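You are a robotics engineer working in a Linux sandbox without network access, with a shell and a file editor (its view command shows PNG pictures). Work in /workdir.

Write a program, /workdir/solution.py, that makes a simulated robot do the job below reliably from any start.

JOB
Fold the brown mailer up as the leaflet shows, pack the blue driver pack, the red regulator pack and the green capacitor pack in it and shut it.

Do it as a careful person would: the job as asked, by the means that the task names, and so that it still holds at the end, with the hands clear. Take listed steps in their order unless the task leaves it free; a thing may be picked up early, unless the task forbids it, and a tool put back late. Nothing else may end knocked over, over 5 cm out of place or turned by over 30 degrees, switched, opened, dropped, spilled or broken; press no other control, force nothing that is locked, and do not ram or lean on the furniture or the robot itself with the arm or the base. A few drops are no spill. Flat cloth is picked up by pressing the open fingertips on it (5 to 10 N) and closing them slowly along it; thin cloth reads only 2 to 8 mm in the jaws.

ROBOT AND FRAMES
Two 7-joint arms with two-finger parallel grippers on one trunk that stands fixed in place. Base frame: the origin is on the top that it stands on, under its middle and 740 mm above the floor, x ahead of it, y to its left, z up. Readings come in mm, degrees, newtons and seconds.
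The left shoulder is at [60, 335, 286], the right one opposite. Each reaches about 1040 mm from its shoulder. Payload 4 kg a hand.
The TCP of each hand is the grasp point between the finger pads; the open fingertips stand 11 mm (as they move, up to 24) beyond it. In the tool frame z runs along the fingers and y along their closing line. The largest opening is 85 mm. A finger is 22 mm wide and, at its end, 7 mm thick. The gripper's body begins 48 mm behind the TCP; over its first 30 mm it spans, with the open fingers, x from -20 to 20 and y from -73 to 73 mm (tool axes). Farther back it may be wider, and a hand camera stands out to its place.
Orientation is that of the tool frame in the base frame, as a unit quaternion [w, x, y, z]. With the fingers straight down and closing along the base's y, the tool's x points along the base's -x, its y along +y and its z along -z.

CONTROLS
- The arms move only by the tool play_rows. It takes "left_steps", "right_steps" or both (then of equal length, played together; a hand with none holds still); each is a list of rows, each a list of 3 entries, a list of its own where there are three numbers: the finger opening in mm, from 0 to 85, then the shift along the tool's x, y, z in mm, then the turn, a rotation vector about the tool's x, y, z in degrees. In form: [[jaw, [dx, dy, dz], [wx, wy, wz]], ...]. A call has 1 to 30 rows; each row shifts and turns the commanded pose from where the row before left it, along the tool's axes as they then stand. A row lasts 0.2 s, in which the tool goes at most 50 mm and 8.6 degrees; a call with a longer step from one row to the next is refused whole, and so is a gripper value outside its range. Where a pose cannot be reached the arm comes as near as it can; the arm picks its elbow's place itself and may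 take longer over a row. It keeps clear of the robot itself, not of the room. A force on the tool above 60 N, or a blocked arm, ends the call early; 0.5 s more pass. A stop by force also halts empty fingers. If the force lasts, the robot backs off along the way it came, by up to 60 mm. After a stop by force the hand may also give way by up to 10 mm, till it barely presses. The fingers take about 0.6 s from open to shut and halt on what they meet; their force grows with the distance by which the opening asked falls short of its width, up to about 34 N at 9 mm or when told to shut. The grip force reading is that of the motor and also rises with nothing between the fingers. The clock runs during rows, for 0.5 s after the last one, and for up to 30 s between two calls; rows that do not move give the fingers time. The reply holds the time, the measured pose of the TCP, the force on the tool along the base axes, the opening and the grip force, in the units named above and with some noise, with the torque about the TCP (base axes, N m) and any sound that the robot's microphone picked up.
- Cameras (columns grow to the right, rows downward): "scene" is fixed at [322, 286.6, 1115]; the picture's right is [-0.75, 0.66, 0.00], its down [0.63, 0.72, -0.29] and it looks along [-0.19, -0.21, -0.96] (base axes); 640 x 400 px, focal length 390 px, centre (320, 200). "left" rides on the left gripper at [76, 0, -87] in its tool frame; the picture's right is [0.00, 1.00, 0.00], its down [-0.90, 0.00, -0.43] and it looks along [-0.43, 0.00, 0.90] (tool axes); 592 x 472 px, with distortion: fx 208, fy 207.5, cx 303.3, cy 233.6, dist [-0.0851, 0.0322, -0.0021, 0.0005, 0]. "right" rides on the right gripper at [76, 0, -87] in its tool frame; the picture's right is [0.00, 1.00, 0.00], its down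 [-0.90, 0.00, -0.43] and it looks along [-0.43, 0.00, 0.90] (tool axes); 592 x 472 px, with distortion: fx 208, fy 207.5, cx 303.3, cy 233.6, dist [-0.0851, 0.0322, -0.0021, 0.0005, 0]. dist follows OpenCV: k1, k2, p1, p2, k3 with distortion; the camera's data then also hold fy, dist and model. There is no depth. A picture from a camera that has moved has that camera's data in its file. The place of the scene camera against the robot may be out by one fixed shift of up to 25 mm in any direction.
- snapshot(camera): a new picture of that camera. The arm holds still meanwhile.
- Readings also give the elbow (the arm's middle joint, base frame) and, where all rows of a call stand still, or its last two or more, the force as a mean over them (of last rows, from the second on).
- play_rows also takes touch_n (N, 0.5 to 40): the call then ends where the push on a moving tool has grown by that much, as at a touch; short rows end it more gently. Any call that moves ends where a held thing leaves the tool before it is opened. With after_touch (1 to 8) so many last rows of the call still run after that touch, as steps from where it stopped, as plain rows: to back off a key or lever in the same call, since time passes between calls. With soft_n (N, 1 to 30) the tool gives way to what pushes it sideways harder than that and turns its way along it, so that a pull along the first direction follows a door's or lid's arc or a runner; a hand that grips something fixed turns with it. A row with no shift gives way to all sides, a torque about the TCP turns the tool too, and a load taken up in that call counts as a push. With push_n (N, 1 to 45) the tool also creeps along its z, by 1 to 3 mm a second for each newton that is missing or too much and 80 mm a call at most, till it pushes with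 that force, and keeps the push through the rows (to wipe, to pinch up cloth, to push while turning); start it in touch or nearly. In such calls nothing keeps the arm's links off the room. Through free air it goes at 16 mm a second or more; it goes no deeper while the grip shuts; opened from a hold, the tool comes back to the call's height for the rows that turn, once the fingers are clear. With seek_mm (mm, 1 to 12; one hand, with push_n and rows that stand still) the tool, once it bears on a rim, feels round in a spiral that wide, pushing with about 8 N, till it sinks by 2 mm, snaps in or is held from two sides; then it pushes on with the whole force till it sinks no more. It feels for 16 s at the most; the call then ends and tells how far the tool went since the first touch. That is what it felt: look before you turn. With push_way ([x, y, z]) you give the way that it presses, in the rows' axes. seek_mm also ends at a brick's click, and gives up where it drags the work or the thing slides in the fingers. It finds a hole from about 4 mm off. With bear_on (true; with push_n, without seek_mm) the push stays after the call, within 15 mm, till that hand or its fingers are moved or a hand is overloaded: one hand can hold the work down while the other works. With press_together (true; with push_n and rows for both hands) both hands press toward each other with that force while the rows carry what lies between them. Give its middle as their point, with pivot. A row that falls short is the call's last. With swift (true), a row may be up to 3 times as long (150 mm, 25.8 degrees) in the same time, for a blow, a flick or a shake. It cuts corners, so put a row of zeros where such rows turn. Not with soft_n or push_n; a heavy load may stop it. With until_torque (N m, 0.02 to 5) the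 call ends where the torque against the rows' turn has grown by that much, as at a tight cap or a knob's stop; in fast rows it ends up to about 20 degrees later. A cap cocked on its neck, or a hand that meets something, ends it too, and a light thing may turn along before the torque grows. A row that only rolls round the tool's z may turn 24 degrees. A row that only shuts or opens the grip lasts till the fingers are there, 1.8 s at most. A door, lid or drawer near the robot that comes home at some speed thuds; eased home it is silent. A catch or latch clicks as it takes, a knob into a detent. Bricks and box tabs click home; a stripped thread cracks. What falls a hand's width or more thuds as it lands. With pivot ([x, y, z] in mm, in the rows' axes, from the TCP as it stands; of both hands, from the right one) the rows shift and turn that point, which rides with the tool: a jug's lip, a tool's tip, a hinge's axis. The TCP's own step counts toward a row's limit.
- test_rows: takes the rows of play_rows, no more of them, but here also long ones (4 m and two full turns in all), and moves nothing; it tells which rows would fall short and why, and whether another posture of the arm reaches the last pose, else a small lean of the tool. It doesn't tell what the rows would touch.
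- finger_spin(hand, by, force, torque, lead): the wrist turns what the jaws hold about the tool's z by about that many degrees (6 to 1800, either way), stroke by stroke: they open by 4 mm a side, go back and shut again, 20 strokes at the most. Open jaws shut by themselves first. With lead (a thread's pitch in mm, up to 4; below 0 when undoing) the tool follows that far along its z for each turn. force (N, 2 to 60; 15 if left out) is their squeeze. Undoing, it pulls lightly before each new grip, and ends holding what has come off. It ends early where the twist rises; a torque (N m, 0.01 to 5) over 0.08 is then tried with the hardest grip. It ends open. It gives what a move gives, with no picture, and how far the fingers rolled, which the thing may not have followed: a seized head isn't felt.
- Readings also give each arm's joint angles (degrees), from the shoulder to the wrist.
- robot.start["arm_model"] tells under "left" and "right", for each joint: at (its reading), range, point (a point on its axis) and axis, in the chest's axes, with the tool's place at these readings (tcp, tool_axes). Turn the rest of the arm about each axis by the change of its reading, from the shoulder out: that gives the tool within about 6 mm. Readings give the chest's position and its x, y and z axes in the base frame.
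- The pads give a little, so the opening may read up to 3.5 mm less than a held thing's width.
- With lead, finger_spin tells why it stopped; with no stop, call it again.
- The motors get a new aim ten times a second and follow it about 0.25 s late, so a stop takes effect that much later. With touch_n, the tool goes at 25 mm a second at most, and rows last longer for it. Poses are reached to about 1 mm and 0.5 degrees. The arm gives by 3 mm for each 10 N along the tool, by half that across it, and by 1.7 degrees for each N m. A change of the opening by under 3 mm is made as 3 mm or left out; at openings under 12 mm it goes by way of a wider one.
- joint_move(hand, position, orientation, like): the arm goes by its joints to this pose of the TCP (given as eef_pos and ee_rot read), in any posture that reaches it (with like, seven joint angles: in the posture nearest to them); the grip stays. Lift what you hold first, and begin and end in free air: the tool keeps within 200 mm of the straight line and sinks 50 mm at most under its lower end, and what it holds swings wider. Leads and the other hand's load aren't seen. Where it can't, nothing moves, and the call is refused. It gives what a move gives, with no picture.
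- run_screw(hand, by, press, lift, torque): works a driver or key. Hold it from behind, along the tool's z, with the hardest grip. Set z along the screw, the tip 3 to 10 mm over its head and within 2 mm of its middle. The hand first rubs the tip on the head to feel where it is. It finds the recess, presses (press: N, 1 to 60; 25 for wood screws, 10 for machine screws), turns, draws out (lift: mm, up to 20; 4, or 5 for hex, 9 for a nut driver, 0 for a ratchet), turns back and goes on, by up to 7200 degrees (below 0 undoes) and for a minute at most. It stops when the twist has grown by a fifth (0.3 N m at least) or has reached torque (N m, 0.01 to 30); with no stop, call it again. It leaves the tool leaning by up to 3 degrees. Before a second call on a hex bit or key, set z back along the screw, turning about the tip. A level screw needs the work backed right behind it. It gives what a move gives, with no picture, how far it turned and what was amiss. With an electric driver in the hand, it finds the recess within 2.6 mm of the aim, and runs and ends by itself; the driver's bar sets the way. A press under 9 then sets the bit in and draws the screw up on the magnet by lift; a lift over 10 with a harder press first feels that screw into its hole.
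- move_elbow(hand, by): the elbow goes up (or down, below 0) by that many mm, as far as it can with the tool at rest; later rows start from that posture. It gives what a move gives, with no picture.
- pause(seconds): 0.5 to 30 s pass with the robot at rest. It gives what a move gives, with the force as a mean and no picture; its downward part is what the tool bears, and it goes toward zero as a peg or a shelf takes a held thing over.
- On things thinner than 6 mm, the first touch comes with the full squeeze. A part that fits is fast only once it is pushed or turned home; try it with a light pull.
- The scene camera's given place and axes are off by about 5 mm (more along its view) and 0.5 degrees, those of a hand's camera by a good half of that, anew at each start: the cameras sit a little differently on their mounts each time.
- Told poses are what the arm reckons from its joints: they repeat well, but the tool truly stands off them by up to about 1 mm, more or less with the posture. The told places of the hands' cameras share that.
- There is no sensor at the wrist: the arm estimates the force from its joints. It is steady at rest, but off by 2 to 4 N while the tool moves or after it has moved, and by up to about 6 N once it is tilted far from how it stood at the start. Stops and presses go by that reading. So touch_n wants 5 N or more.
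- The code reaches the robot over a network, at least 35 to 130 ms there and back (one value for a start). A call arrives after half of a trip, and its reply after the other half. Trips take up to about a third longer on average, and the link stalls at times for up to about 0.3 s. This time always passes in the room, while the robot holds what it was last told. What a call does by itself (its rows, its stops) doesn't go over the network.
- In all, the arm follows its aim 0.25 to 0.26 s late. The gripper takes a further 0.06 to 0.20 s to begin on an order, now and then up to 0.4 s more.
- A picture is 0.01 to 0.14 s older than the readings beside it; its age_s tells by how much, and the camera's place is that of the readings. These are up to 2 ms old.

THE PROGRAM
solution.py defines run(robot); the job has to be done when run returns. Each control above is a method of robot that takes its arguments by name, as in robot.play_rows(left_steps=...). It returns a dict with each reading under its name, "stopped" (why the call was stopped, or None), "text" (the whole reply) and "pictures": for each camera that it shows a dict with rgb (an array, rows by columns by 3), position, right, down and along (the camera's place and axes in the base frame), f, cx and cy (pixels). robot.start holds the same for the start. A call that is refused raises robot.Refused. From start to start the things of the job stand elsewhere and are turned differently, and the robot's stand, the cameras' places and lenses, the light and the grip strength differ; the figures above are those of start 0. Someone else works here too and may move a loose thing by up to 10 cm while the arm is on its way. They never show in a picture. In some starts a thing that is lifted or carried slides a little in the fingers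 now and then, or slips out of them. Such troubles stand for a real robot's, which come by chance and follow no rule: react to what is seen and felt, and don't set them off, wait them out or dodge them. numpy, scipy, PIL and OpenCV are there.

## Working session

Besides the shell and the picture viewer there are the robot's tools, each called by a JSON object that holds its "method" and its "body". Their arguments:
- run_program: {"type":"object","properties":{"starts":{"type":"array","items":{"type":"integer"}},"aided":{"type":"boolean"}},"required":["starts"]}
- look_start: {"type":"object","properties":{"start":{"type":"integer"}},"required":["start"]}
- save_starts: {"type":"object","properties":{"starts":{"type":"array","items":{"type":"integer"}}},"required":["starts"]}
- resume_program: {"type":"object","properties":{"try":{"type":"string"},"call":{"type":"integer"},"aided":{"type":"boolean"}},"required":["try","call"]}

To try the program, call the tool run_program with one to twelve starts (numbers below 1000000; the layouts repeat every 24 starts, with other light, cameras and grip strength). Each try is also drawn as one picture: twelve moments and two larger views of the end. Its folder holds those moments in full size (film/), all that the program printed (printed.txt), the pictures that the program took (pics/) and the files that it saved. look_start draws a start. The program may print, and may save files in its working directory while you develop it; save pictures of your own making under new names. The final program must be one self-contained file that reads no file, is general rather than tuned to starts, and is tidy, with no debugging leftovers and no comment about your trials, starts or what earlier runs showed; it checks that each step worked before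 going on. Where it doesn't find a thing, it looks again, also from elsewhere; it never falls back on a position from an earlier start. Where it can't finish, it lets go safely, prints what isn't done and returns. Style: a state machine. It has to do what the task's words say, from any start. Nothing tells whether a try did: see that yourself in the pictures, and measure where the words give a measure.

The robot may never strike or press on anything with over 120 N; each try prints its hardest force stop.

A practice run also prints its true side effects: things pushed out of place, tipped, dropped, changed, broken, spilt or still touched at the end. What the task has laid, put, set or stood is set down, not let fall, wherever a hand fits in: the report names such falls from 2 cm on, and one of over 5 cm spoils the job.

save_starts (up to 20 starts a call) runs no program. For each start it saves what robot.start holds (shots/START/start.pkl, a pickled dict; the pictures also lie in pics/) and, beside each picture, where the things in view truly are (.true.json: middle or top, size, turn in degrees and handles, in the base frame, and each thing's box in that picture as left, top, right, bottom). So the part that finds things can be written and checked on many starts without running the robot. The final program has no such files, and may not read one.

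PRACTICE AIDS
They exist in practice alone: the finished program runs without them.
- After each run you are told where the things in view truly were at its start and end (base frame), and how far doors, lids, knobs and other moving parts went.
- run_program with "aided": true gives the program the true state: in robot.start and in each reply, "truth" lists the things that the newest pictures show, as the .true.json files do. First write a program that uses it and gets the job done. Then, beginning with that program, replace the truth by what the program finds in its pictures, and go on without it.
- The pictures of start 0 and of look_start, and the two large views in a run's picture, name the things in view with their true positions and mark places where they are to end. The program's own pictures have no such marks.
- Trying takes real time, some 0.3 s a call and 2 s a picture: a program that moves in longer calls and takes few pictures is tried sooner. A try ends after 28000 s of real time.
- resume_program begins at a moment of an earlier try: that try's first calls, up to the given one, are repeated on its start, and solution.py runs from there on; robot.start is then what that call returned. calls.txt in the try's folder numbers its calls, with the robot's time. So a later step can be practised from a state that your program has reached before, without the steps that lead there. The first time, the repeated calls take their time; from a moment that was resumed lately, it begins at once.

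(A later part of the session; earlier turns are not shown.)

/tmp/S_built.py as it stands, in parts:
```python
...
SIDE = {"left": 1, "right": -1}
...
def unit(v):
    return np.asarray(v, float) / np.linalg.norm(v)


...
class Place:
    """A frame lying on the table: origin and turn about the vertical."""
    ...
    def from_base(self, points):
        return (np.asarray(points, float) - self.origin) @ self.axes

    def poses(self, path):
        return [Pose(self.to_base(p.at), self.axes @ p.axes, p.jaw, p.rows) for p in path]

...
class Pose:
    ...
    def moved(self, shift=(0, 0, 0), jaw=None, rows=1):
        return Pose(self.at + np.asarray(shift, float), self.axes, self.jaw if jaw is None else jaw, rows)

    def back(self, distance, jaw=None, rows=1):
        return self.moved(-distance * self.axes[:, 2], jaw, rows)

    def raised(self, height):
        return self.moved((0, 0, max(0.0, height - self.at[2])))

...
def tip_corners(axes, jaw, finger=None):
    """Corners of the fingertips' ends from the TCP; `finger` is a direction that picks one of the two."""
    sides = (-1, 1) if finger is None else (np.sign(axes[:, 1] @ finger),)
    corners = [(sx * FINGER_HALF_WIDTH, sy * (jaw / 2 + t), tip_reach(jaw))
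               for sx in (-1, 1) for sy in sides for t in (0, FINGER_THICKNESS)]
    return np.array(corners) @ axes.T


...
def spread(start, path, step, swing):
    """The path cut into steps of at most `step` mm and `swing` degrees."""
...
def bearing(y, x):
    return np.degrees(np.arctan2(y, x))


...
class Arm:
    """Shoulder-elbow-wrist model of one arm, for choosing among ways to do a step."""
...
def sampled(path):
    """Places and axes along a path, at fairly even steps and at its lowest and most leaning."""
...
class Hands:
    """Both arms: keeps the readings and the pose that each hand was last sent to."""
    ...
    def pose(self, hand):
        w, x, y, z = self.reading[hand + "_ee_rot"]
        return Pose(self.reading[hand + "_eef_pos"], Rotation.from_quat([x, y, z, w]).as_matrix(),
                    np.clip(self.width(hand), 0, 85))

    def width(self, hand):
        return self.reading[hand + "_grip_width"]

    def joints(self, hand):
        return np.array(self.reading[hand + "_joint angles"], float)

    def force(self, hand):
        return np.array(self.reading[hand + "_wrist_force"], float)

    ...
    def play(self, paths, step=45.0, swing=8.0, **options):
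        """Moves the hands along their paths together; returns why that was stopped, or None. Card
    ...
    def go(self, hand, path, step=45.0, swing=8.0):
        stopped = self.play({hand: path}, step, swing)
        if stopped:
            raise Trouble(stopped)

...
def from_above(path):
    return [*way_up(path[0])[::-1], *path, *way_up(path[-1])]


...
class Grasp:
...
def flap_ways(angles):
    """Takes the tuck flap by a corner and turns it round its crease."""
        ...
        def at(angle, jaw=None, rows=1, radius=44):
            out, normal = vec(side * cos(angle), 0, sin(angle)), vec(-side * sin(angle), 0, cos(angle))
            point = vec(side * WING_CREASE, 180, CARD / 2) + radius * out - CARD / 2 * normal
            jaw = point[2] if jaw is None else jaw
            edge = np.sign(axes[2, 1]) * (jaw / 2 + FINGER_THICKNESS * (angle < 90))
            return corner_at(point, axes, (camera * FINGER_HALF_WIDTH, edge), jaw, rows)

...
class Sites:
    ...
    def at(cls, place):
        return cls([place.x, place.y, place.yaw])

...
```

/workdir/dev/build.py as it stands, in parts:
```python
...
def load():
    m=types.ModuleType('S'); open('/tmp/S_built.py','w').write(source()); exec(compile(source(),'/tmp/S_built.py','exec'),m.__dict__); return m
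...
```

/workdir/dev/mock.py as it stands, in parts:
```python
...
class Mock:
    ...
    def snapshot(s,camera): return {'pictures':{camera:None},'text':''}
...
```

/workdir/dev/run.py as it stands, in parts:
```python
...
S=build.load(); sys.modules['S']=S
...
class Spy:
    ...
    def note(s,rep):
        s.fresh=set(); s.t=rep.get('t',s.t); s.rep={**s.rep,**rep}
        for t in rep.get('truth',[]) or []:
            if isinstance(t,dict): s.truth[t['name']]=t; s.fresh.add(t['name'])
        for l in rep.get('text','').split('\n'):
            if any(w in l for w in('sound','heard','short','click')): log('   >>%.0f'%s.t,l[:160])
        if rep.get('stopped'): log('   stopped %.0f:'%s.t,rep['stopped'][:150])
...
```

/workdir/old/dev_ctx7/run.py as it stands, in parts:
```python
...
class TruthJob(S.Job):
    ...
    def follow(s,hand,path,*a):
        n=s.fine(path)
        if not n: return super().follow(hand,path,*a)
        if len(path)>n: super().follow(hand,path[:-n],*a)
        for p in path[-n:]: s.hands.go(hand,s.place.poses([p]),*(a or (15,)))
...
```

View /workdir/runs/065_start210/film.png

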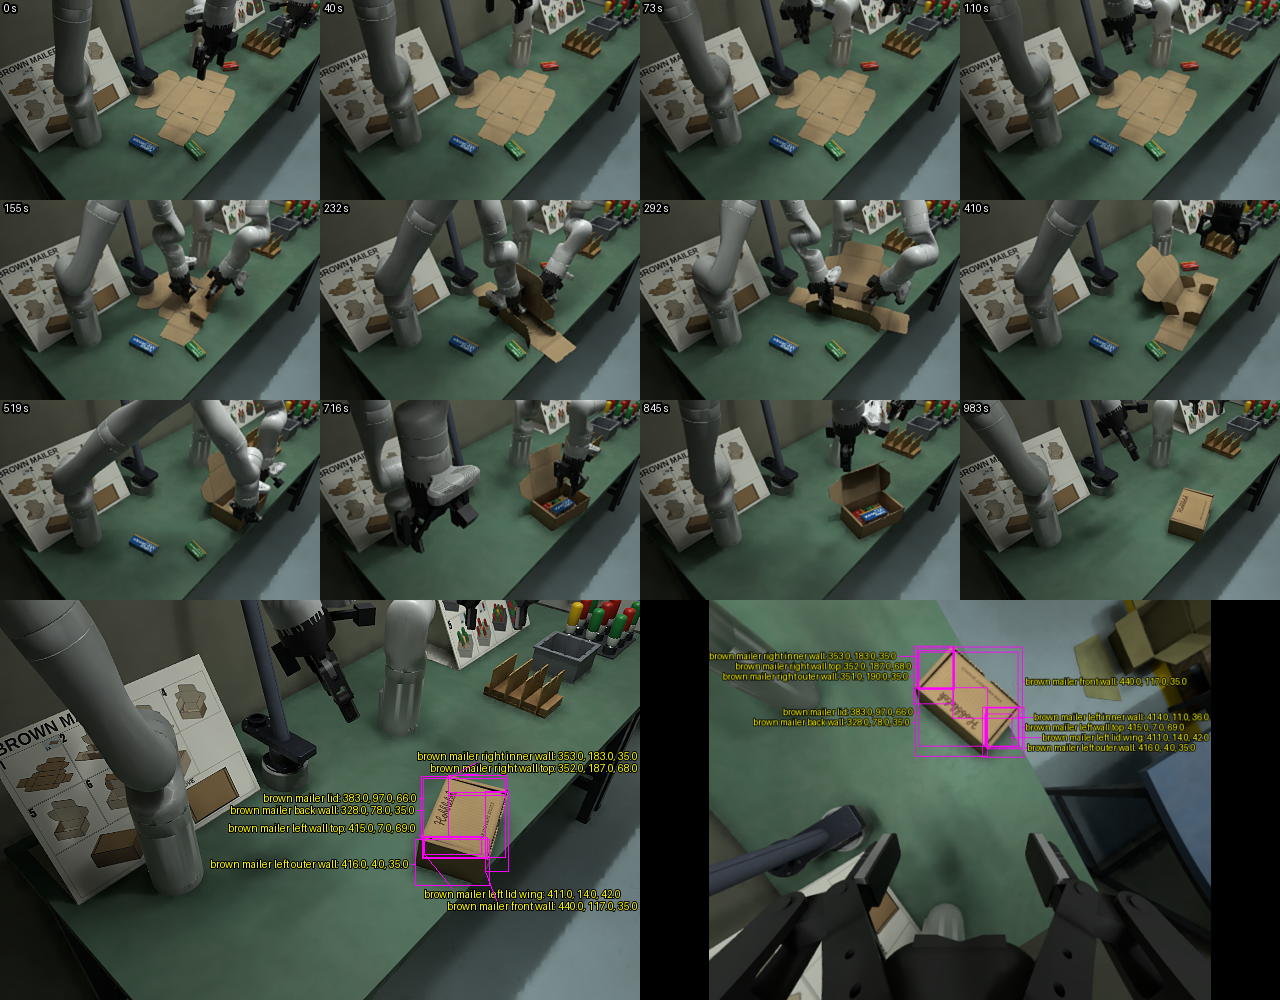

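```bash
cd /workdir; cat > solution.py <<'E'
import sys; sys.path.insert(0,'/workdir/dev')
from run import *
def run(robot):
    H=S.Hands(robot); h='right'; p=H.pose(h); print(p.at,np.round(p.axes[:,2],2).tolist(),H.joints(h),H.force(h))
    m=S.Place(230,90,103)
    z0=(S.tip_corners(p.axes,0)[:,2].min()+p.at[2]-3); base=p.moved((0,0,-z0),0)
    H.go(h,[base.moved((0,0,7))],12)
    for d in(4,8,11):
        H.go(h,[base.moved((0,0,-d),rows=3)]); print(d,H.force(h)@m.axes,m.from_base(H.pose(h).at),np.round(H.pose(h).at-H.aim[h].at,1).tolist())
    for y in(4,8):
        H.go(h,[base.moved(m.axes@(0,-y,-11),rows=3)]); print('pull',y,H.force(h)@m.axes,np.round((H.pose(h).at-H.aim[h].at)@m.axes,1).tolist())
    for i in range(2):
        print(H.play({h:[H.aim[h].back(-1.5,rows=3)]}),H.force(h)@m.axes)
E
```

```text
(no output)
```

{"method": "resume_program", "body": {"try": "065_start210", "call": 39}}

```text
start 210: the program ran to its end; ended at 73 s after 8 calls; force stops 0; side effects: spares box is still touched; picture: runs/066_start210/film.png
truly, at the start (base frame, mm): brown mailer middle [230.0, 90.0, 2.0], turned 103.0 degrees; blue driver pack middle [236.0, -225.0, 11.0], turned -169.0 degrees; brown mailer inside top [226.0, 89.0, 3.0], turned 103.0 degrees; red regulator pack middle [191.0, 391.0, 11.0], turned -125.0 degrees; green capacitor pack middle [379.0, -121.0, 11.0], turned 168.0 degrees; brown mailer right front ear middle [291.0, 229.0, 2.0], turned to -0.0 degrees (shut 90.0, open 0.0); brown mailer left front ear middle [347.0, -7.0, 2.0], turned to -0.0 degrees (shut 90.0, open 0.0); brown mailer left inner wall middle [278.0, -109.0, 2.0], turned to 0.0 degrees (shut 90.0, open 0.0); brown mailer left wall top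 middle [270.0, -74.0, 2.0], turned to 0.0 degrees (shut 90.0, open 0.0); brown mailer left outer wall middle [261.0, -38.0, 2.0], turned to -0.0 degrees (shut 90.0, open 0.0); brown mailer right inner wall middle [183.0, 290.0, 2.0], turned to 0.0 degrees (shut 90.0, open 0.0); brown mailer right wall top middle [191.0, 254.0, 2.0], turned to 0.0 degrees (shut 90.0, open 0.0); brown mailer front wall middle [320.0, 111.0, 2.0], turned to 0.0 degrees (shut 90.0, open 0.0); brown mailer right outer wall middle [200.0, 218.0, 2.0], turned to -0.0 degrees (shut 90.0, open 0.0); brown mailer left back ear middle [170.0, -49.0, 2.0], turned to 0.0 degrees (shut 90.0, open 0.0); card divider middle [286.0, 650.0, 48.0], turned 90.0 degrees
truly, at the end (base frame, mm): brown mailer middle [232.0, 91.0, 2.0], turned 104.0 degrees; blue driver pack middle [236.0, -225.0, 11.0], turned -169.0 degrees; brown mailer inside top [229.0, 90.0, 3.0], turned 104.0 degrees; red regulator pack middle [191.0, 391.0, 11.0], turned -125.0 degrees; green capacitor pack middle [379.0, -121.0, 11.0], turned 168.0 degrees; brown mailer back wall middle [142.0, 70.0, 2.0], turned to 0.0 degrees (shut 90.0, open 0.0); brown mailer left back ear middle [172.0, -48.0, 2.0], turned to 0.1 degrees (shut 90.0, open 0.0); brown mailer left outer wall middle [263.0, -37.0, 2.0], turned to 0.1 degrees (shut 90.0, open 0.0); brown mailer lid middle [54.0, 48.0, 2.0], turned to -0.0 degrees (shut 90.0, open 0.0); brown mailer front wall middle [322.0, 113.0, 2.0], turned to 0.0 degrees (shut 90.0, open 0.0); brown mailer left wall top middle [272.0, -73.0, 2.0], turned to -0.0 degrees (shut 90.0, open 0.0); brown mailer right back ear middle [115.0, 188.0, 2.0], turned to 0.0 degrees (shut 90.0, open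 0.0); brown mailer left lid wing middle [80.0, -61.0, 2.0], turned to 0.0 degrees (shut 90.0, open 0.0); brown mailer right outer wall middle [202.0, 220.0, 2.0], turned to 0.0 degrees (shut 90.0, open 0.0); brown mailer left front ear middle [349.0, -5.0, 2.0], turned to 0.0 degrees (shut 90.0, open 0.0); brown mailer left inner wall middle [280.0, -108.0, 2.0], turned to -0.0 degrees (shut 90.0, open 0.0)
truly, parts that move: brown mailer right front ear turns from 90 (shut) to 0 (open) degrees: -0 at the start, -0 to -0 on the way, -0 at the end; brown mailer left front ear turns from 90 (shut) to 0 (open) degrees: -0 at the start, -0 to -0 on the way, 0 at the end; brown mailer left inner wall turns from 90 (shut) to 0 (open) degrees: 0 at the start, 0 to 0 on the way, -0 at the end; brown mailer left wall top turns from 90 (shut) to 0 (open) degrees: 0 at the start, 0 to 0 on the way, -0 at the end; brown mailer left outer wall turns from 90 (shut) to 0 (open) degrees: -0 at the start, -0 to 0.1 on the way, 0.1 at the end; brown mailer right inner wall turns from 90 (shut) to 0 (open) degrees: 0 at the start, 0 to 0 on the way, 0 at the end; brown mailer right wall top turns from 90 (shut) to 0 (open) degrees: 0 at the start, 0 to 0 on the way, 0 at the end; brown mailer front wall turns from 90 (shut) to 0 (open) degrees: 0 at the start, 0 to 0 on the way, 0 at the end
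[188.  53. 110.] [0.13, 0.22, -0.97] [ 54.  25. -27. 125.  43.  24. -12.] [-1.  1.  1.]
4 [-1.  2.  7.] [-26.  49.  28.] [0.0, 0.8, 2.3]
8 [-2.  3. 16.] [-26.  49.  28.] [0.0, 0.8, 6.0]
11 [-3.  4. 24.] [-26.  49.  28.] [0.0, 0.8, 8.9]
pull 4 [-4.  8. 26.] [0.9, 3.7, 8.9]
pull 8 [-4. 11. 26.] [1.0, 4.8, 9.1]
None [-6. 11. 29.]
None [-6. 12. 34.]
```

```bash
cd /workdir; cat > solution.py <<'E'
import sys; sys.path.insert(0,'/workdir/dev')
from run import *
def run(robot):
    H=S.Hands(robot); h='right'; p=H.pose(h)
    m=S.Place(230,90,103)
    z0=(S.tip_corners(p.axes,0)[:,2].min()+p.at[2]-3); base=p.moved((0,0,-z0),0)
    for d,n,w in((14,3,0),(14,3,0),(14,3,3),(11,3,0),(14,6,0)):
        path=[base.moved((0,0,80)),base.moved((0,0,7)),base.moved((0,0,-d),rows=3)]+[base.moved((0,0,-d),rows=w)]*(w>0)+[base.moved(m.axes@(0,-8,-d),rows=n)]
        r=H.play({h:path},12); print(d,n,w,r and r[:30],H.force(h)@m.axes,np.round((H.pose(h).at-base.at)@m.axes,1).tolist(),H.width(h),H.reading['right_moment'])
        H.go(h,[H.aim[h].moved((0,0,60))])
E
```

```text
(no output)
```

{"method": "resume_program", "body": {"try": "065_start210", "call": 39}}

```text
start 210: the program ran to its end; ended at 87 s after 10 calls; force stops 0; side effects: none; picture: runs/067_start210/film.png
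truly, at the start (base frame, mm): brown mailer middle [230.0, 90.0, 2.0], turned 103.0 degrees; blue driver pack middle [236.0, -225.0, 11.0], turned -169.0 degrees; brown mailer inside top [226.0, 89.0, 3.0], turned 103.0 degrees; red regulator pack middle [191.0, 391.0, 11.0], turned -125.0 degrees; green capacitor pack middle [379.0, -121.0, 11.0], turned 168.0 degrees; brown mailer right front ear middle [291.0, 229.0, 2.0], turned to -0.0 degrees (shut 90.0, open 0.0); brown mailer left front ear middle [347.0, -7.0, 2.0], turned to -0.0 degrees (shut 90.0, open 0.0); brown mailer left inner wall middle [278.0, -109.0, 2.0], turned to 0.0 degrees (shut 90.0, open 0.0); brown mailer left wall top middle [270.0, -74.0, 2.0], turned to 0.0 degrees (shut 90.0, open 0.0); brown mailer left outer wall middle [261.0, -38.0, 2.0], turned to -0.0 degrees (shut 90.0, open 0.0); brown mailer right inner wall middle [183.0, 290.0, 2.0], turned to 0.0 degrees (shut 90.0, open 0.0); brown mailer right wall top middle [191.0, 254.0, 2.0], turned to 0.0 degrees (shut 90.0, open 0.0); brown mailer front wall middle [320.0, 111.0, 2.0], turned to 0.0 degrees (shut 90.0, open 0.0); brown mailer right outer wall middle [200.0, 218.0, 2.0], turned to -0.0 degrees (shut 90.0, open 0.0); brown mailer left back ear middle [170.0, -49.0, 2.0], turned to 0.0 degrees (shut 90.0, open 0.0); card divider middle [286.0, 650.0, 48.0], turned 90.0 degrees
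truly, at the end (base frame, mm): brown mailer middle [244.0, 93.0, 2.0], turned 103.0 degrees; blue driver pack middle [236.0, -225.0, 11.0], turned -169.0 degrees; brown mailer inside top [240.0, 92.0, 3.0], turned 103.0 degrees; red regulator pack middle [191.0, 391.0, 11.0], turned -125.0 degrees; green capacitor pack middle [386.0, -121.0, 11.0], turned 170.0 degrees; brown mailer back wall middle [153.0, 73.0, 2.0], turned to 0.0 degrees (shut 90.0, open 0.0); brown mailer left back ear middle [182.0, -45.0, 2.0], turned to 0.1 degrees (shut 90.0, open 0.0); brown mailer left outer wall middle [273.0, -35.0, 2.0], turned to 0.3 degrees (shut 90.0, open 0.0); brown mailer lid middle [65.0, 52.0, 2.0], turned to -0.0 degrees (shut 90.0, open 0.0); brown mailer front wall middle [334.0, 114.0, 2.0], turned to 0.0 degrees (shut 90.0, open 0.0); brown mailer right back ear middle [128.0, 191.0, 2.0], turned to 0.0 degrees (shut 90.0, open 0.0); brown mailer left wall top middle [282.0, -71.0, 2.0], turned to 0.1 degrees (shut 90.0, open 0.0); brown mailer left lid wing middle [90.0, -57.0, 2.0], turned to 0.0 degrees (shut 90.0, open 0.0); brown mailer right outer wall middle [214.0, 222.0, 2.0], turned to 0.0 degrees (shut 90.0, open 0.0); brown mailer left front ear middle [360.0, -4.0, 2.0], turned to 0.0 degrees (shut 90.0, open 0.0); brown mailer left inner wall middle [290.0, -107.0, 2.0], turned to 0.1 degrees (shut 90.0, open 0.0)
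truly, parts that move: brown mailer right front ear turns from 90 (shut) to 0 (open) degrees: -0 at the start, -0 to -0 on the way, -0 at the end; brown mailer left front ear turns from 90 (shut) to 0 (open) degrees: -0 at the start, -0 to -0 on the way, 0 at the end; brown mailer left inner wall turns from 90 (shut) to 0 (open) degrees: 0 at the start, 0 to 0.1 on the way, 0.1 at the end; brown mailer left wall top turns from 90 (shut) to 0 (open) degrees: 0 at the start, 0 to 0.1 on the way, 0.1 at the end; brown mailer left outer wall turns from 90 (shut) to 0 (open) degrees: -0 at the start, -0 to 0.3 on the way, 0.3 at the end; brown mailer right inner wall turns from 90 (shut) to 0 (open) degrees: 0 at the start, 0 to 0 on the way, 0 at the end; brown mailer right wall top turns from 90 (shut) to 0 (open) degrees: 0 at the start, 0 to 0 on the way, 0 at the end; brown mailer front wall turns from 90 (shut) to 0 (open) degrees: 0 at the start, 0 to 0 on the way, 0 at the end
14 3 0 None [-5. 12. 35.] [0.2, -1.5, -2.2] 0.0 [-0.57, 0.43, 0.23]
14 3 0 None [-4. 13. 36.] [0.6, -2.0, -2.3] 0.0 [-0.76, 0.16, -0.02]
14 3 3 None [-6. 15. 36.] [0.9, -1.4, -2.1] 0.0 [-0.66, -0.07, 0.08]
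11 3 0 None [-3. 12. 30.] [1.1, -2.0, -2.1] 0.0 [-0.81, 0.06, 0.08]
14 6 0 None [-7. 16. 40.] [0.2, -0.0, -2.2] 0.0 [-0.95, -0.03, 0.09]
```

```bash
cd /workdir; cat > solution.py <<'E'
def run(robot):
    print(robot.start['text'][:900]); print(robot.start['stopped'])
E
```

```text
(no output)
```

{"method": "resume_program", "body": {"try": "065_start210", "call": 40}}

```text
start 210: the program ran to its end; ended at 66 s after 0 calls; force stops 1, the hardest at 60 N; side effects: spares box is still touched; picture: runs/068_start210/film.png
truly, at the start (base frame, mm): brown mailer middle [230.0, 90.0, 2.0], turned 103.0 degrees; blue driver pack middle [236.0, -225.0, 11.0], turned -169.0 degrees; brown mailer inside top [226.0, 89.0, 3.0], turned 103.0 degrees; red regulator pack middle [191.0, 391.0, 11.0], turned -125.0 degrees; green capacitor pack middle [379.0, -121.0, 11.0], turned 168.0 degrees; brown mailer right front ear middle [291.0, 229.0, 2.0], turned to -0.0 degrees (shut 90.0, open 0.0); brown mailer left front ear middle [347.0, -7.0, 2.0], turned to -0.0 degrees (shut 90.0, open 0.0); brown mailer left inner wall middle [278.0, -109.0, 2.0], turned to 0.0 degrees (shut 90.0, open 0.0); brown mailer left wall top middle [270.0, -74.0, 2.0], turned to 0.0 degrees (shut 90.0, open 0.0); brown mailer left outer wall middle [261.0, -38.0, 2.0], turned to -0.0 degrees (shut 90.0, open 0.0); brown mailer right inner wall middle [183.0, 290.0, 2.0], turned to 0.0 degrees (shut 90.0, open 0.0); brown mailer right wall top middle [191.0, 254.0, 2.0], turned to 0.0 degrees (shut 90.0, open 0.0); brown mailer front wall middle [320.0, 111.0, 2.0], turned to 0.0 degrees (shut 90.0, open 0.0); brown mailer right outer wall middle [200.0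, 218.0, 2.0], turned to -0.0 degrees (shut 90.0, open 0.0); brown mailer left back ear middle [170.0, -49.0, 2.0], turned to 0.0 degrees (shut 90.0, open 0.0); card divider middle [286.0, 650.0, 48.0], turned 90.0 degrees
truly, at the end (base frame, mm): brown mailer middle [232.0, 91.0, 2.0], turned 103.0 degrees; blue driver pack middle [236.0, -225.0, 11.0], turned -169.0 degrees; brown mailer inside top [228.0, 90.0, 3.0], turned 103.0 degrees; red regulator pack middle [191.0, 391.0, 11.0], turned -125.0 degrees; green capacitor pack middle [379.0, -121.0, 11.0], turned 168.0 degrees; brown mailer back wall middle [141.0, 69.0, 2.0], turned to 0.0 degrees (shut 90.0, open 0.0); brown mailer left back ear middle [171.0, -49.0, 2.0], turned to 0.1 degrees (shut 90.0, open 0.0); brown mailer left outer wall middle [262.0, -38.0, 2.0], turned to 0.1 degrees (shut 90.0, open 0.0); brown mailer lid middle [53.0, 48.0, 2.0], turned to -0.0 degrees (shut 90.0, open 0.0); brown mailer front wall middle [321.0, 112.0, 2.0], turned to 0.0 degrees (shut 90.0, open 0.0); brown mailer left wall top middle [271.0, -74.0, 2.0], turned to -0.0 degrees (shut 90.0, open 0.0); brown mailer right back ear middle [115.0, 187.0, 2.0], turned to 0.0 degrees (shut 90.0, open 0.0); brown mailer left lid wing middle [79.0, -61.0, 2.0], turned to 0.0 degrees (shut 90.0, open 0.0); brown mailer right outer wall middle [201.0, 219.0, 2.0], turned to 0.0 degrees (shut 90.0, open 0.0); brown mailer left front ear middle [348.0, -6.0, 2.0], turned to 0.0 degrees (shut 90.0, open 0.0); brown mailer left inner wall middle [279.0, -109.0, 2.0], turned to -0.0 degrees (shut 90.0, open 0.0)
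truly, parts that move: brown mailer right front ear turns from 90 (shut) to 0 (open) degrees: -0 at the start, -0 to -0 on the way, -0 at the end; brown mailer left front ear turns from 90 (shut) to 0 (open) degrees: -0 at the start, -0 to -0 on the way, 0 at the end; brown mailer left inner wall turns from 90 (shut) to 0 (open) degrees: 0 at the start, 0 to 0 on the way, -0 at the end; brown mailer left wall top turns from 90 (shut) to 0 (open) degrees: 0 at the start, 0 to 0 on the way, -0 at the end; brown mailer left outer wall turns from 90 (shut) to 0 (open) degrees: -0 at the start, -0 to 0.1 on the way, 0.1 at the end; brown mailer right inner wall turns from 90 (shut) to 0 (open) degrees: 0 at the start, 0 to 0 on the way, 0 at the end; brown mailer right wall top turns from 90 (shut) to 0 (open) degrees: 0 at the start, 0 to 0 on the way, 0 at the end; brown mailer front wall turns from 90 (shut) to 0 (open) degrees: 0 at the start, 0 to 0 on the way, 0 at the end
t: 66.1
left_eef_pos: [400.1, 430.2, 370.4]
left_ee_rot: [-0.001, -0.501, 0.866, 0.0]
left_wrist_force: [0.2, -0.2, 0.6]
left_moment: [0.03, 0.02, -0.1]
left_grip_width: 85.1
left_grasp_force: 0.0
left_joint angles: [-12.1, 5.6, 5.0, 88.9, -0.5, 85.7, 137.1]
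left_elbow: [100.0, 343.9, 705.1]
right_eef_pos: [190.1, 52.6, 28.1]
right_ee_rot: [-0.015, 0.615, 0.777, 0.131]
right_wrist_force: [-1.5, -1.0, 4.6]
right_moment: [-0.42, -0.04, 0.3]
right_grip_width: 0.0
right_grasp_force: 30.0
right_joint angles: [77.5, 35.1, 4.4, 129.5, 61.4, 1.9, -32.2]
right_elbow: [117.9, -95.0, 630.1]
right joints allow a turn about the tool's z of: [360.0, -230.0]
chest position: [0.1, 0.0, 285.8]
chest axes: [[1.0, 0.0, 0.0], [0.0, 1.0, 0.0], [0.0, 0.0, 1.0]]
stops so far: 1, the hardest at 60 N
stopped in row 14 (right hand): the force on the tool passed its limit at 60 N (the readings are from after the s
stopped in row 14 (right hand): the force on the tool passed its limit at 60 N (the readings are from after the stop); the commanded pose is now the measured one
```

```bash
cd /workdir; cat > solution.py <<'E'
from PIL import Image
def run(robot):
    print(robot.start['text'][:900]); print(robot.start['stopped'])
    for c in ('scene','left','right'): robot.snapshot(camera=c)
E
```

```text
(no output)
```

{"method": "resume_program", "body": {"try": "065_start213", "call": 298}}

```text
start 213: the program ran to its end; ended at 767 s after 3 calls; force stops 0; side effects: spares box front is still touched; spares box flap is still touched; picture: runs/069_start213/film.png
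truly, at the start (base frame, mm): brown mailer middle [169.0, -119.0, 2.0], turned 70.0 degrees; blue driver pack middle [325.0, -407.0, 11.0], turned -167.0 degrees; brown mailer inside top [165.0, -117.0, 3.0], turned 70.0 degrees; red regulator pack middle [165.0, 248.0, 11.0], turned 165.0 degrees; green capacitor pack middle [207.0, -432.0, 11.0], turned -167.0 degrees; brown mailer right front ear middle [295.0, -35.0, 2.0], turned to -0.0 degrees (shut 90.0, open 0.0); brown mailer right wall top middle [225.0, 40.0, 2.0], turned to 0.0 degrees (shut 90.0, open 0.0); brown mailer right outer wall middle [213.0, 6.0, 2.0], turned to -0.0 degrees (shut 90.0, open 0.0); brown mailer front wall middle [256.0, -150.0, 2.0], turned to 0.0 degrees (shut 90.0, open 0.0); brown mailer right inner wall middle [237.0, 75.0, 2.0], turned to 0.0 degrees (shut 90.0, open 0.0); brown mailer right back ear middle [123.0, 26.0, 2.0], turned to 0.0 degrees (shut 90.0, open 0.0); brown mailer left front ear middle [214.0, -263.0, 2.0], turned to -0.0 degrees (shut 90.0, open 0.0); brown mailer back wall middle [81.0, -88.0, 2.0], turned to -0.0 degrees (shut 90.0, open 0.0); brown mailer left outer wall middle [125.0, -243.0, 2.0], turned to -0.0 degrees (shut 90.0, open 0.0); brown mailer right lid wing middle [33.0, 48.0, 2.0], turned to 0.0 degrees (shut 90.0, open 0.0)
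truly, at the end (base frame, mm): brown mailer middle [369.0, 60.0, 2.0], turned -111.0 degrees; blue driver pack middle [362.0, 65.0, 36.0], turned 69.0 degrees; brown mailer inside top [373.0, 59.0, 3.0], turned -111.0 degrees; red regulator pack middle [388.0, 89.0, 14.0], turned -20.0 degrees; green capacitor pack middle [368.0, 31.0, 14.0], turned -20.0 degrees; brown mailer right front ear middle [304.0, -17.0, 34.0], turned to 89.5 degrees (shut 90.0, open 0.0); brown mailer left lid wing middle [481.0, 137.0, 124.0], turned to 1.0 degrees (shut 90.0, open 0.0); brown mailer front wall middle [313.0, 81.0, 35.0], turned to 88.8 degrees (shut 90.0, open 0.0); brown mailer right wall top middle [335.0, -29.0, 69.0], turned to 88.1 degrees (shut 90.0, open 0.0); brown mailer tuck flap middle [430.0, 37.0, 175.0], turned to 114.1 degrees (shut 90.0, open 0.0); brown mailer right inner wall middle [337.0, -25.0, 36.0], turned to 91.3 degrees (shut 90.0, open 0.0); brown mailer right outer wall middle [334.0, -32.0, 35.0], turned to 89.6 degrees (shut 90.0, open 0.0); brown mailer lid middle [442.0, 32.0, 124.0], turned to -16.8 degrees (shut 90.0, open 0.0); brown mailer left wall top middle [403.0, 149.0, 69.0], turned to 90.8 degrees (shut 90.0, open 0.0); brown mailer back wall middle [425.0, 39.0, 36.0], turned to 89.1 degrees (shut 90.0, open 0.0); brown mailer left back ear middle [434.0, 137.0, 35.0], turned to 89.5 degrees (shut 90.0, open 0.0)
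truly, parts that move: brown mailer right front ear turns from 90 (shut) to 0 (open) degrees: -0 at the start, -55.5 to 153.8 on the way, 89.5 at the end; brown mailer right wall top turns from 90 (shut) to 0 (open) degrees: 0 at the start, 0 to 99.3 on the way, 88.1 at the end; brown mailer right outer wall turns from 90 (shut) to 0 (open) degrees: -0 at the start, -0 to 90.2 on the way, 89.6 at the end; brown mailer front wall turns from 90 (shut) to 0 (open) degrees: 0 at the start, 0 to 154.2 on the way, 88.8 at the end; brown mailer right inner wall turns from 90 (shut) to 0 (open) degrees: 0 at the start, 0 to 98.8 on the way, 91.3 at the end; brown mailer right back ear turns from 90 (shut) to 0 (open) degrees: 0 at the start, 0 to 144.8 on the way, 89.5 at the end; brown mailer left front ear turns from 90 (shut) to 0 (open) degrees: -0 at the start, -55.5 to 154.5 on the way, 89.5 at the end; brown mailer back wall turns from 90 (shut) to 0 (open) degrees: -0 at the start, -0 to 130.4 on the way, 89.1 at the end
t: 766.6
left_eef_pos: [445.5, 115.0, 173.8]
left_ee_rot: [0.715, 0.697, -0.043, 0.04]
left_wrist_force: [-1.3, 3.2, -2.0]
left_mean force: [-3.3, 1.16, -2.0]
left_moment: [-0.2, 0.09, -0.12]
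left_grip_width: 3.2
left_grasp_force: 24.2
left_joint angles: [-58.5, 110.1, -84.5, 111.3, 21.5, 37.0, 4.7]
left_elbow: [258.0, 675.1, 147.0]
right_eef_pos: [293.0, 31.3, 74.5]
right_ee_rot: [-0.09, 0.808, 0.562, 0.153]
right_wrist_force: [0.1, -0.9, -0.1]
right_mean force: [3.02, 2.4, 0.18]
right_moment: [0.03, -0.22, -0.09]
right_grip_width: 3.2
right_grasp_force: 24.6
right_joint angles: [48.0, 29.2, -8.2, 128.4, 5.4, 2.5, 9.9]
right_elbow: [201.1, -182.0, 653.9]
left joints allow a turn about the tool's z of: [190.0, -260.0]
the left upper arm leant on something, up to 51 N
chest position: [-0.0, 0.1, 285.9]
chest axes: [[1.0, 0.0, 0.0], [0.0, 1.0, 0.0], [0.0, 0.0, 1.0]]
hardest press of base, 
stopped in row 26 (left hand): the arm was blocked (upper arm on something outside); the commanded pose is now the measured one
```

```bash
cd /workdir; cat > solution.py <<'E'
import sys; sys.path.insert(0,'/workdir/dev')
from run import *
from scipy.spatial.transform import Rotation as Ro
def swivel(H,h):
    sh=np.array([60,330*S.SIDE[h],286.]); p=H.pose(h); w=p.at-309*p.axes[:,2]; e=np.array(H.reading[h+'_elbow'])
    a=S.unit(w-sh); l=S.unit([-a[1],a[0],0]); u=np.cross(a,l); return S.bearing((e-sh)@l,(e-sh)@u)
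def run(robot):
    H=S.Hands(robot); h='left'; H.aim['right'].jaw=0
    st=pickle.load(open('/workdir/shots/21/start.pkl','rb')); arm=S.Arm(h,st)
    m=S.Place(369,60,-111); A={**dict.fromkeys(S.PANELS,0.0),'back':89,'lid':-15,'front':89}
    R=Ro.from_quat([0.697,-0.043,0.04,0.715]).as_matrix()
    way=max(S.flap_ways(A),key=lambda w:((m.axes@w.stages[1][12].axes)*R).sum())
    path=m.poses(way.work); P=[path[0].raised(200)]+path[:15]
    at,axes=S.sampled(S.from_above(path)); sl,jo,el,wr=arm.follow(at[None],axes[None]); print('model',sl); print(jo[0][::2])
    def show(t): print(t,H.joints(h),np.array(H.reading[h+'_elbow']),'sw%.0f'%swivel(H,h))
    show('start')
    D=S.spread(H.aim[h],P[:2],45,8)
    for i in range(0,len(D),3): H.play({h:D[i:i+3]}); show('a')
    H.play({h:P[2:4]},20); show('pinch')
    for i in range(4,14,2):
        H.play({h:P[i:i+2]},20); show('f')
        if abs(swivel(H,h))>60:
            r=H.note(robot.move_elbow(hand=h,by=150)); show('up %.1f'%r['t']); print(H.pose(h).at-H.aim[h].at,r['stopped'],r['text'].split('\n')[-1][:200])
E
```

```text
(no output)
```

{"method": "resume_program", "body": {"try": "065_start213", "call": 295}}

```text
start 213: the program ran to its end; ended at 772 s after 11 calls; force stops 0; side effects: spares box front is still touched; spares box flap is still touched; picture: runs/070_start213/film.png
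truly, at the start (base frame, mm): brown mailer middle [169.0, -119.0, 2.0], turned 70.0 degrees; blue driver pack middle [325.0, -407.0, 11.0], turned -167.0 degrees; brown mailer inside top [165.0, -117.0, 3.0], turned 70.0 degrees; red regulator pack middle [165.0, 248.0, 11.0], turned 165.0 degrees; green capacitor pack middle [207.0, -432.0, 11.0], turned -167.0 degrees; brown mailer right front ear middle [295.0, -35.0, 2.0], turned to -0.0 degrees (shut 90.0, open 0.0); brown mailer right wall top middle [225.0, 40.0, 2.0], turned to 0.0 degrees (shut 90.0, open 0.0); brown mailer right outer wall middle [213.0, 6.0, 2.0], turned to -0.0 degrees (shut 90.0, open 0.0); brown mailer front wall middle [256.0, -150.0, 2.0], turned to 0.0 degrees (shut 90.0, open 0.0); brown mailer right inner wall middle [237.0, 75.0, 2.0], turned to 0.0 degrees (shut 90.0, open 0.0); brown mailer right back ear middle [123.0, 26.0, 2.0], turned to 0.0 degrees (shut 90.0, open 0.0); brown mailer left front ear middle [214.0, -263.0, 2.0], turned to -0.0 degrees (shut 90.0, open 0.0); brown mailer back wall middle [81.0, -88.0, 2.0], turned to -0.0 degrees (shut 90.0, open 0.0); brown mailer left outer wall middle [125.0, -243.0, 2.0], turned to -0.0 degrees (shut 90.0, open 0.0); brown mailer right lid wing middle [33.0, 48.0, 2.0], turned to 0.0 degrees (shut 90.0, open 0.0)
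truly, at the end (base frame, mm): brown mailer middle [368.0, 59.0, 2.0], turned -111.0 degrees; blue driver pack middle [362.0, 63.0, 36.0], turned 69.0 degrees; brown mailer inside top [372.0, 57.0, 3.0], turned -111.0 degrees; red regulator pack middle [387.0, 87.0, 14.0], turned -20.0 degrees; green capacitor pack middle [367.0, 29.0, 14.0], turned -21.0 degrees; brown mailer right front ear middle [303.0, -19.0, 34.0], turned to 89.5 degrees (shut 90.0, open 0.0); brown mailer front wall middle [312.0, 80.0, 35.0], turned to 88.7 degrees (shut 90.0, open 0.0); brown mailer left lid wing middle [479.0, 136.0, 124.0], turned to 0.9 degrees (shut 90.0, open 0.0); brown mailer right wall top middle [334.0, -30.0, 69.0], turned to 88.1 degrees (shut 90.0, open 0.0); brown mailer right inner wall middle [336.0, -27.0, 36.0], turned to 91.3 degrees (shut 90.0, open 0.0); brown mailer tuck flap middle [428.0, 36.0, 183.0], turned to 96.9 degrees (shut 90.0, open 0.0); brown mailer right outer wall middle [333.0, -34.0, 35.0], turned to 89.6 degrees (shut 90.0, open 0.0); brown mailer lid middle [440.0, 31.0, 123.0], turned to -16.5 degrees (shut 90.0, open 0.0); brown mailer left wall top middle [402.0, 148.0, 69.0], turned to 90.8 degrees (shut 90.0, open 0.0); brown mailer back wall middle [424.0, 38.0, 35.0], turned to 89.3 degrees (shut 90.0, open 0.0); brown mailer left front ear middle [371.0, 159.0, 34.0], turned to 89.5 degrees (shut 90.0, open 0.0)
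truly, parts that move: brown mailer right front ear turns from 90 (shut) to 0 (open) degrees: -0 at the start, -55.5 to 153.8 on the way, 89.5 at the end; brown mailer right wall top turns from 90 (shut) to 0 (open) degrees: 0 at the start, 0 to 99.3 on the way, 88.1 at the end; brown mailer right outer wall turns from 90 (shut) to 0 (open) degrees: -0 at the start, -0 to 90.2 on the way, 89.6 at the end; brown mailer front wall turns from 90 (shut) to 0 (open) degrees: 0 at the start, 0 to 154.2 on the way, 88.7 at the end; brown mailer right inner wall turns from 90 (shut) to 0 (open) degrees: 0 at the start, 0 to 98.8 on the way, 91.3 at the end; brown mailer right back ear turns from 90 (shut) to 0 (open) degrees: 0 at the start, 0 to 144.8 on the way, 89.5 at the end; brown mailer left front ear turns from 90 (shut) to 0 (open) degrees: -0 at the start, -55.5 to 154.5 on the way, 89.5 at the end; brown mailer back wall turns from 90 (shut) to 0 (open) degrees: -0 at the start, -0 to 130.4 on the way, 89.3 at the end
model [17.]
[[  -7.   32.  -50.   69.   24.   89. -119.]
 [ -21.   41.  -44.   71.   -8.   84.  -95.]
 [ -25.   60.  -35.   69.  -32.   92.  -75.]
 [ -27.   54.  -38.   90.  -38.   72.  -49.]
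 [ -35.   54.  -38.  108.  -51.   61.    5.]
 [ -37.   63.  -33.  114.  -61.   63.   62.]
 [ -37.   64.  -33.  114.  -61.   63.   63.]
 [ -45.   55.  -38.  106.  -46.   68.   17.]
 [ -47.   31.  -59.  101.  -15.   60.  -30.]
 [ -22.   25.  -65.   84.   23.   85.  -72.]]
start [  -4.   32.  -44.   67.   22.   89. -118.] [281. 352. 644.] sw28
a [ -19.   40.  -52.   69.    7.   84. -108.] [309. 426. 611.] sw37
a [-29.  53. -57.  70.  -4.  83. -98.] [349. 497. 543.] sw46
a [-33.  70. -61.  68. -12.  86. -90.] [385. 552. 435.] sw56
a [-33.  70. -61.  68. -12.  86. -90.] [385. 552. 435.] sw57
pinch [-31.  70. -61.  79. -12.  73. -89.] [393. 539. 435.] sw57
f [-38.  70. -68.  89.  -9.  62. -74.] [364. 581. 433.] sw62
up 766.0 [-15.  50. -16.  90. -51.  82. -38.] [370. 417. 557.] sw13
[ 0. -0.  0.] None chest axes: [[1.0, 0.0, 0.0], [0.0, 1.0, 0.0], [0.0, 0.0, 1.0]]
f [-20.  48. -19. 100. -55.  75. -13.] [352. 441. 568.] sw15
f [-26.  50. -23. 107. -59.  70.  12.] [346. 474. 559.] sw19
f [-32.  55. -28. 112. -62.  66.  38.] [350. 515. 528.] sw24
f [-36.  64. -32. 113. -62.  64.  63.] [361. 555. 476.] sw30
```

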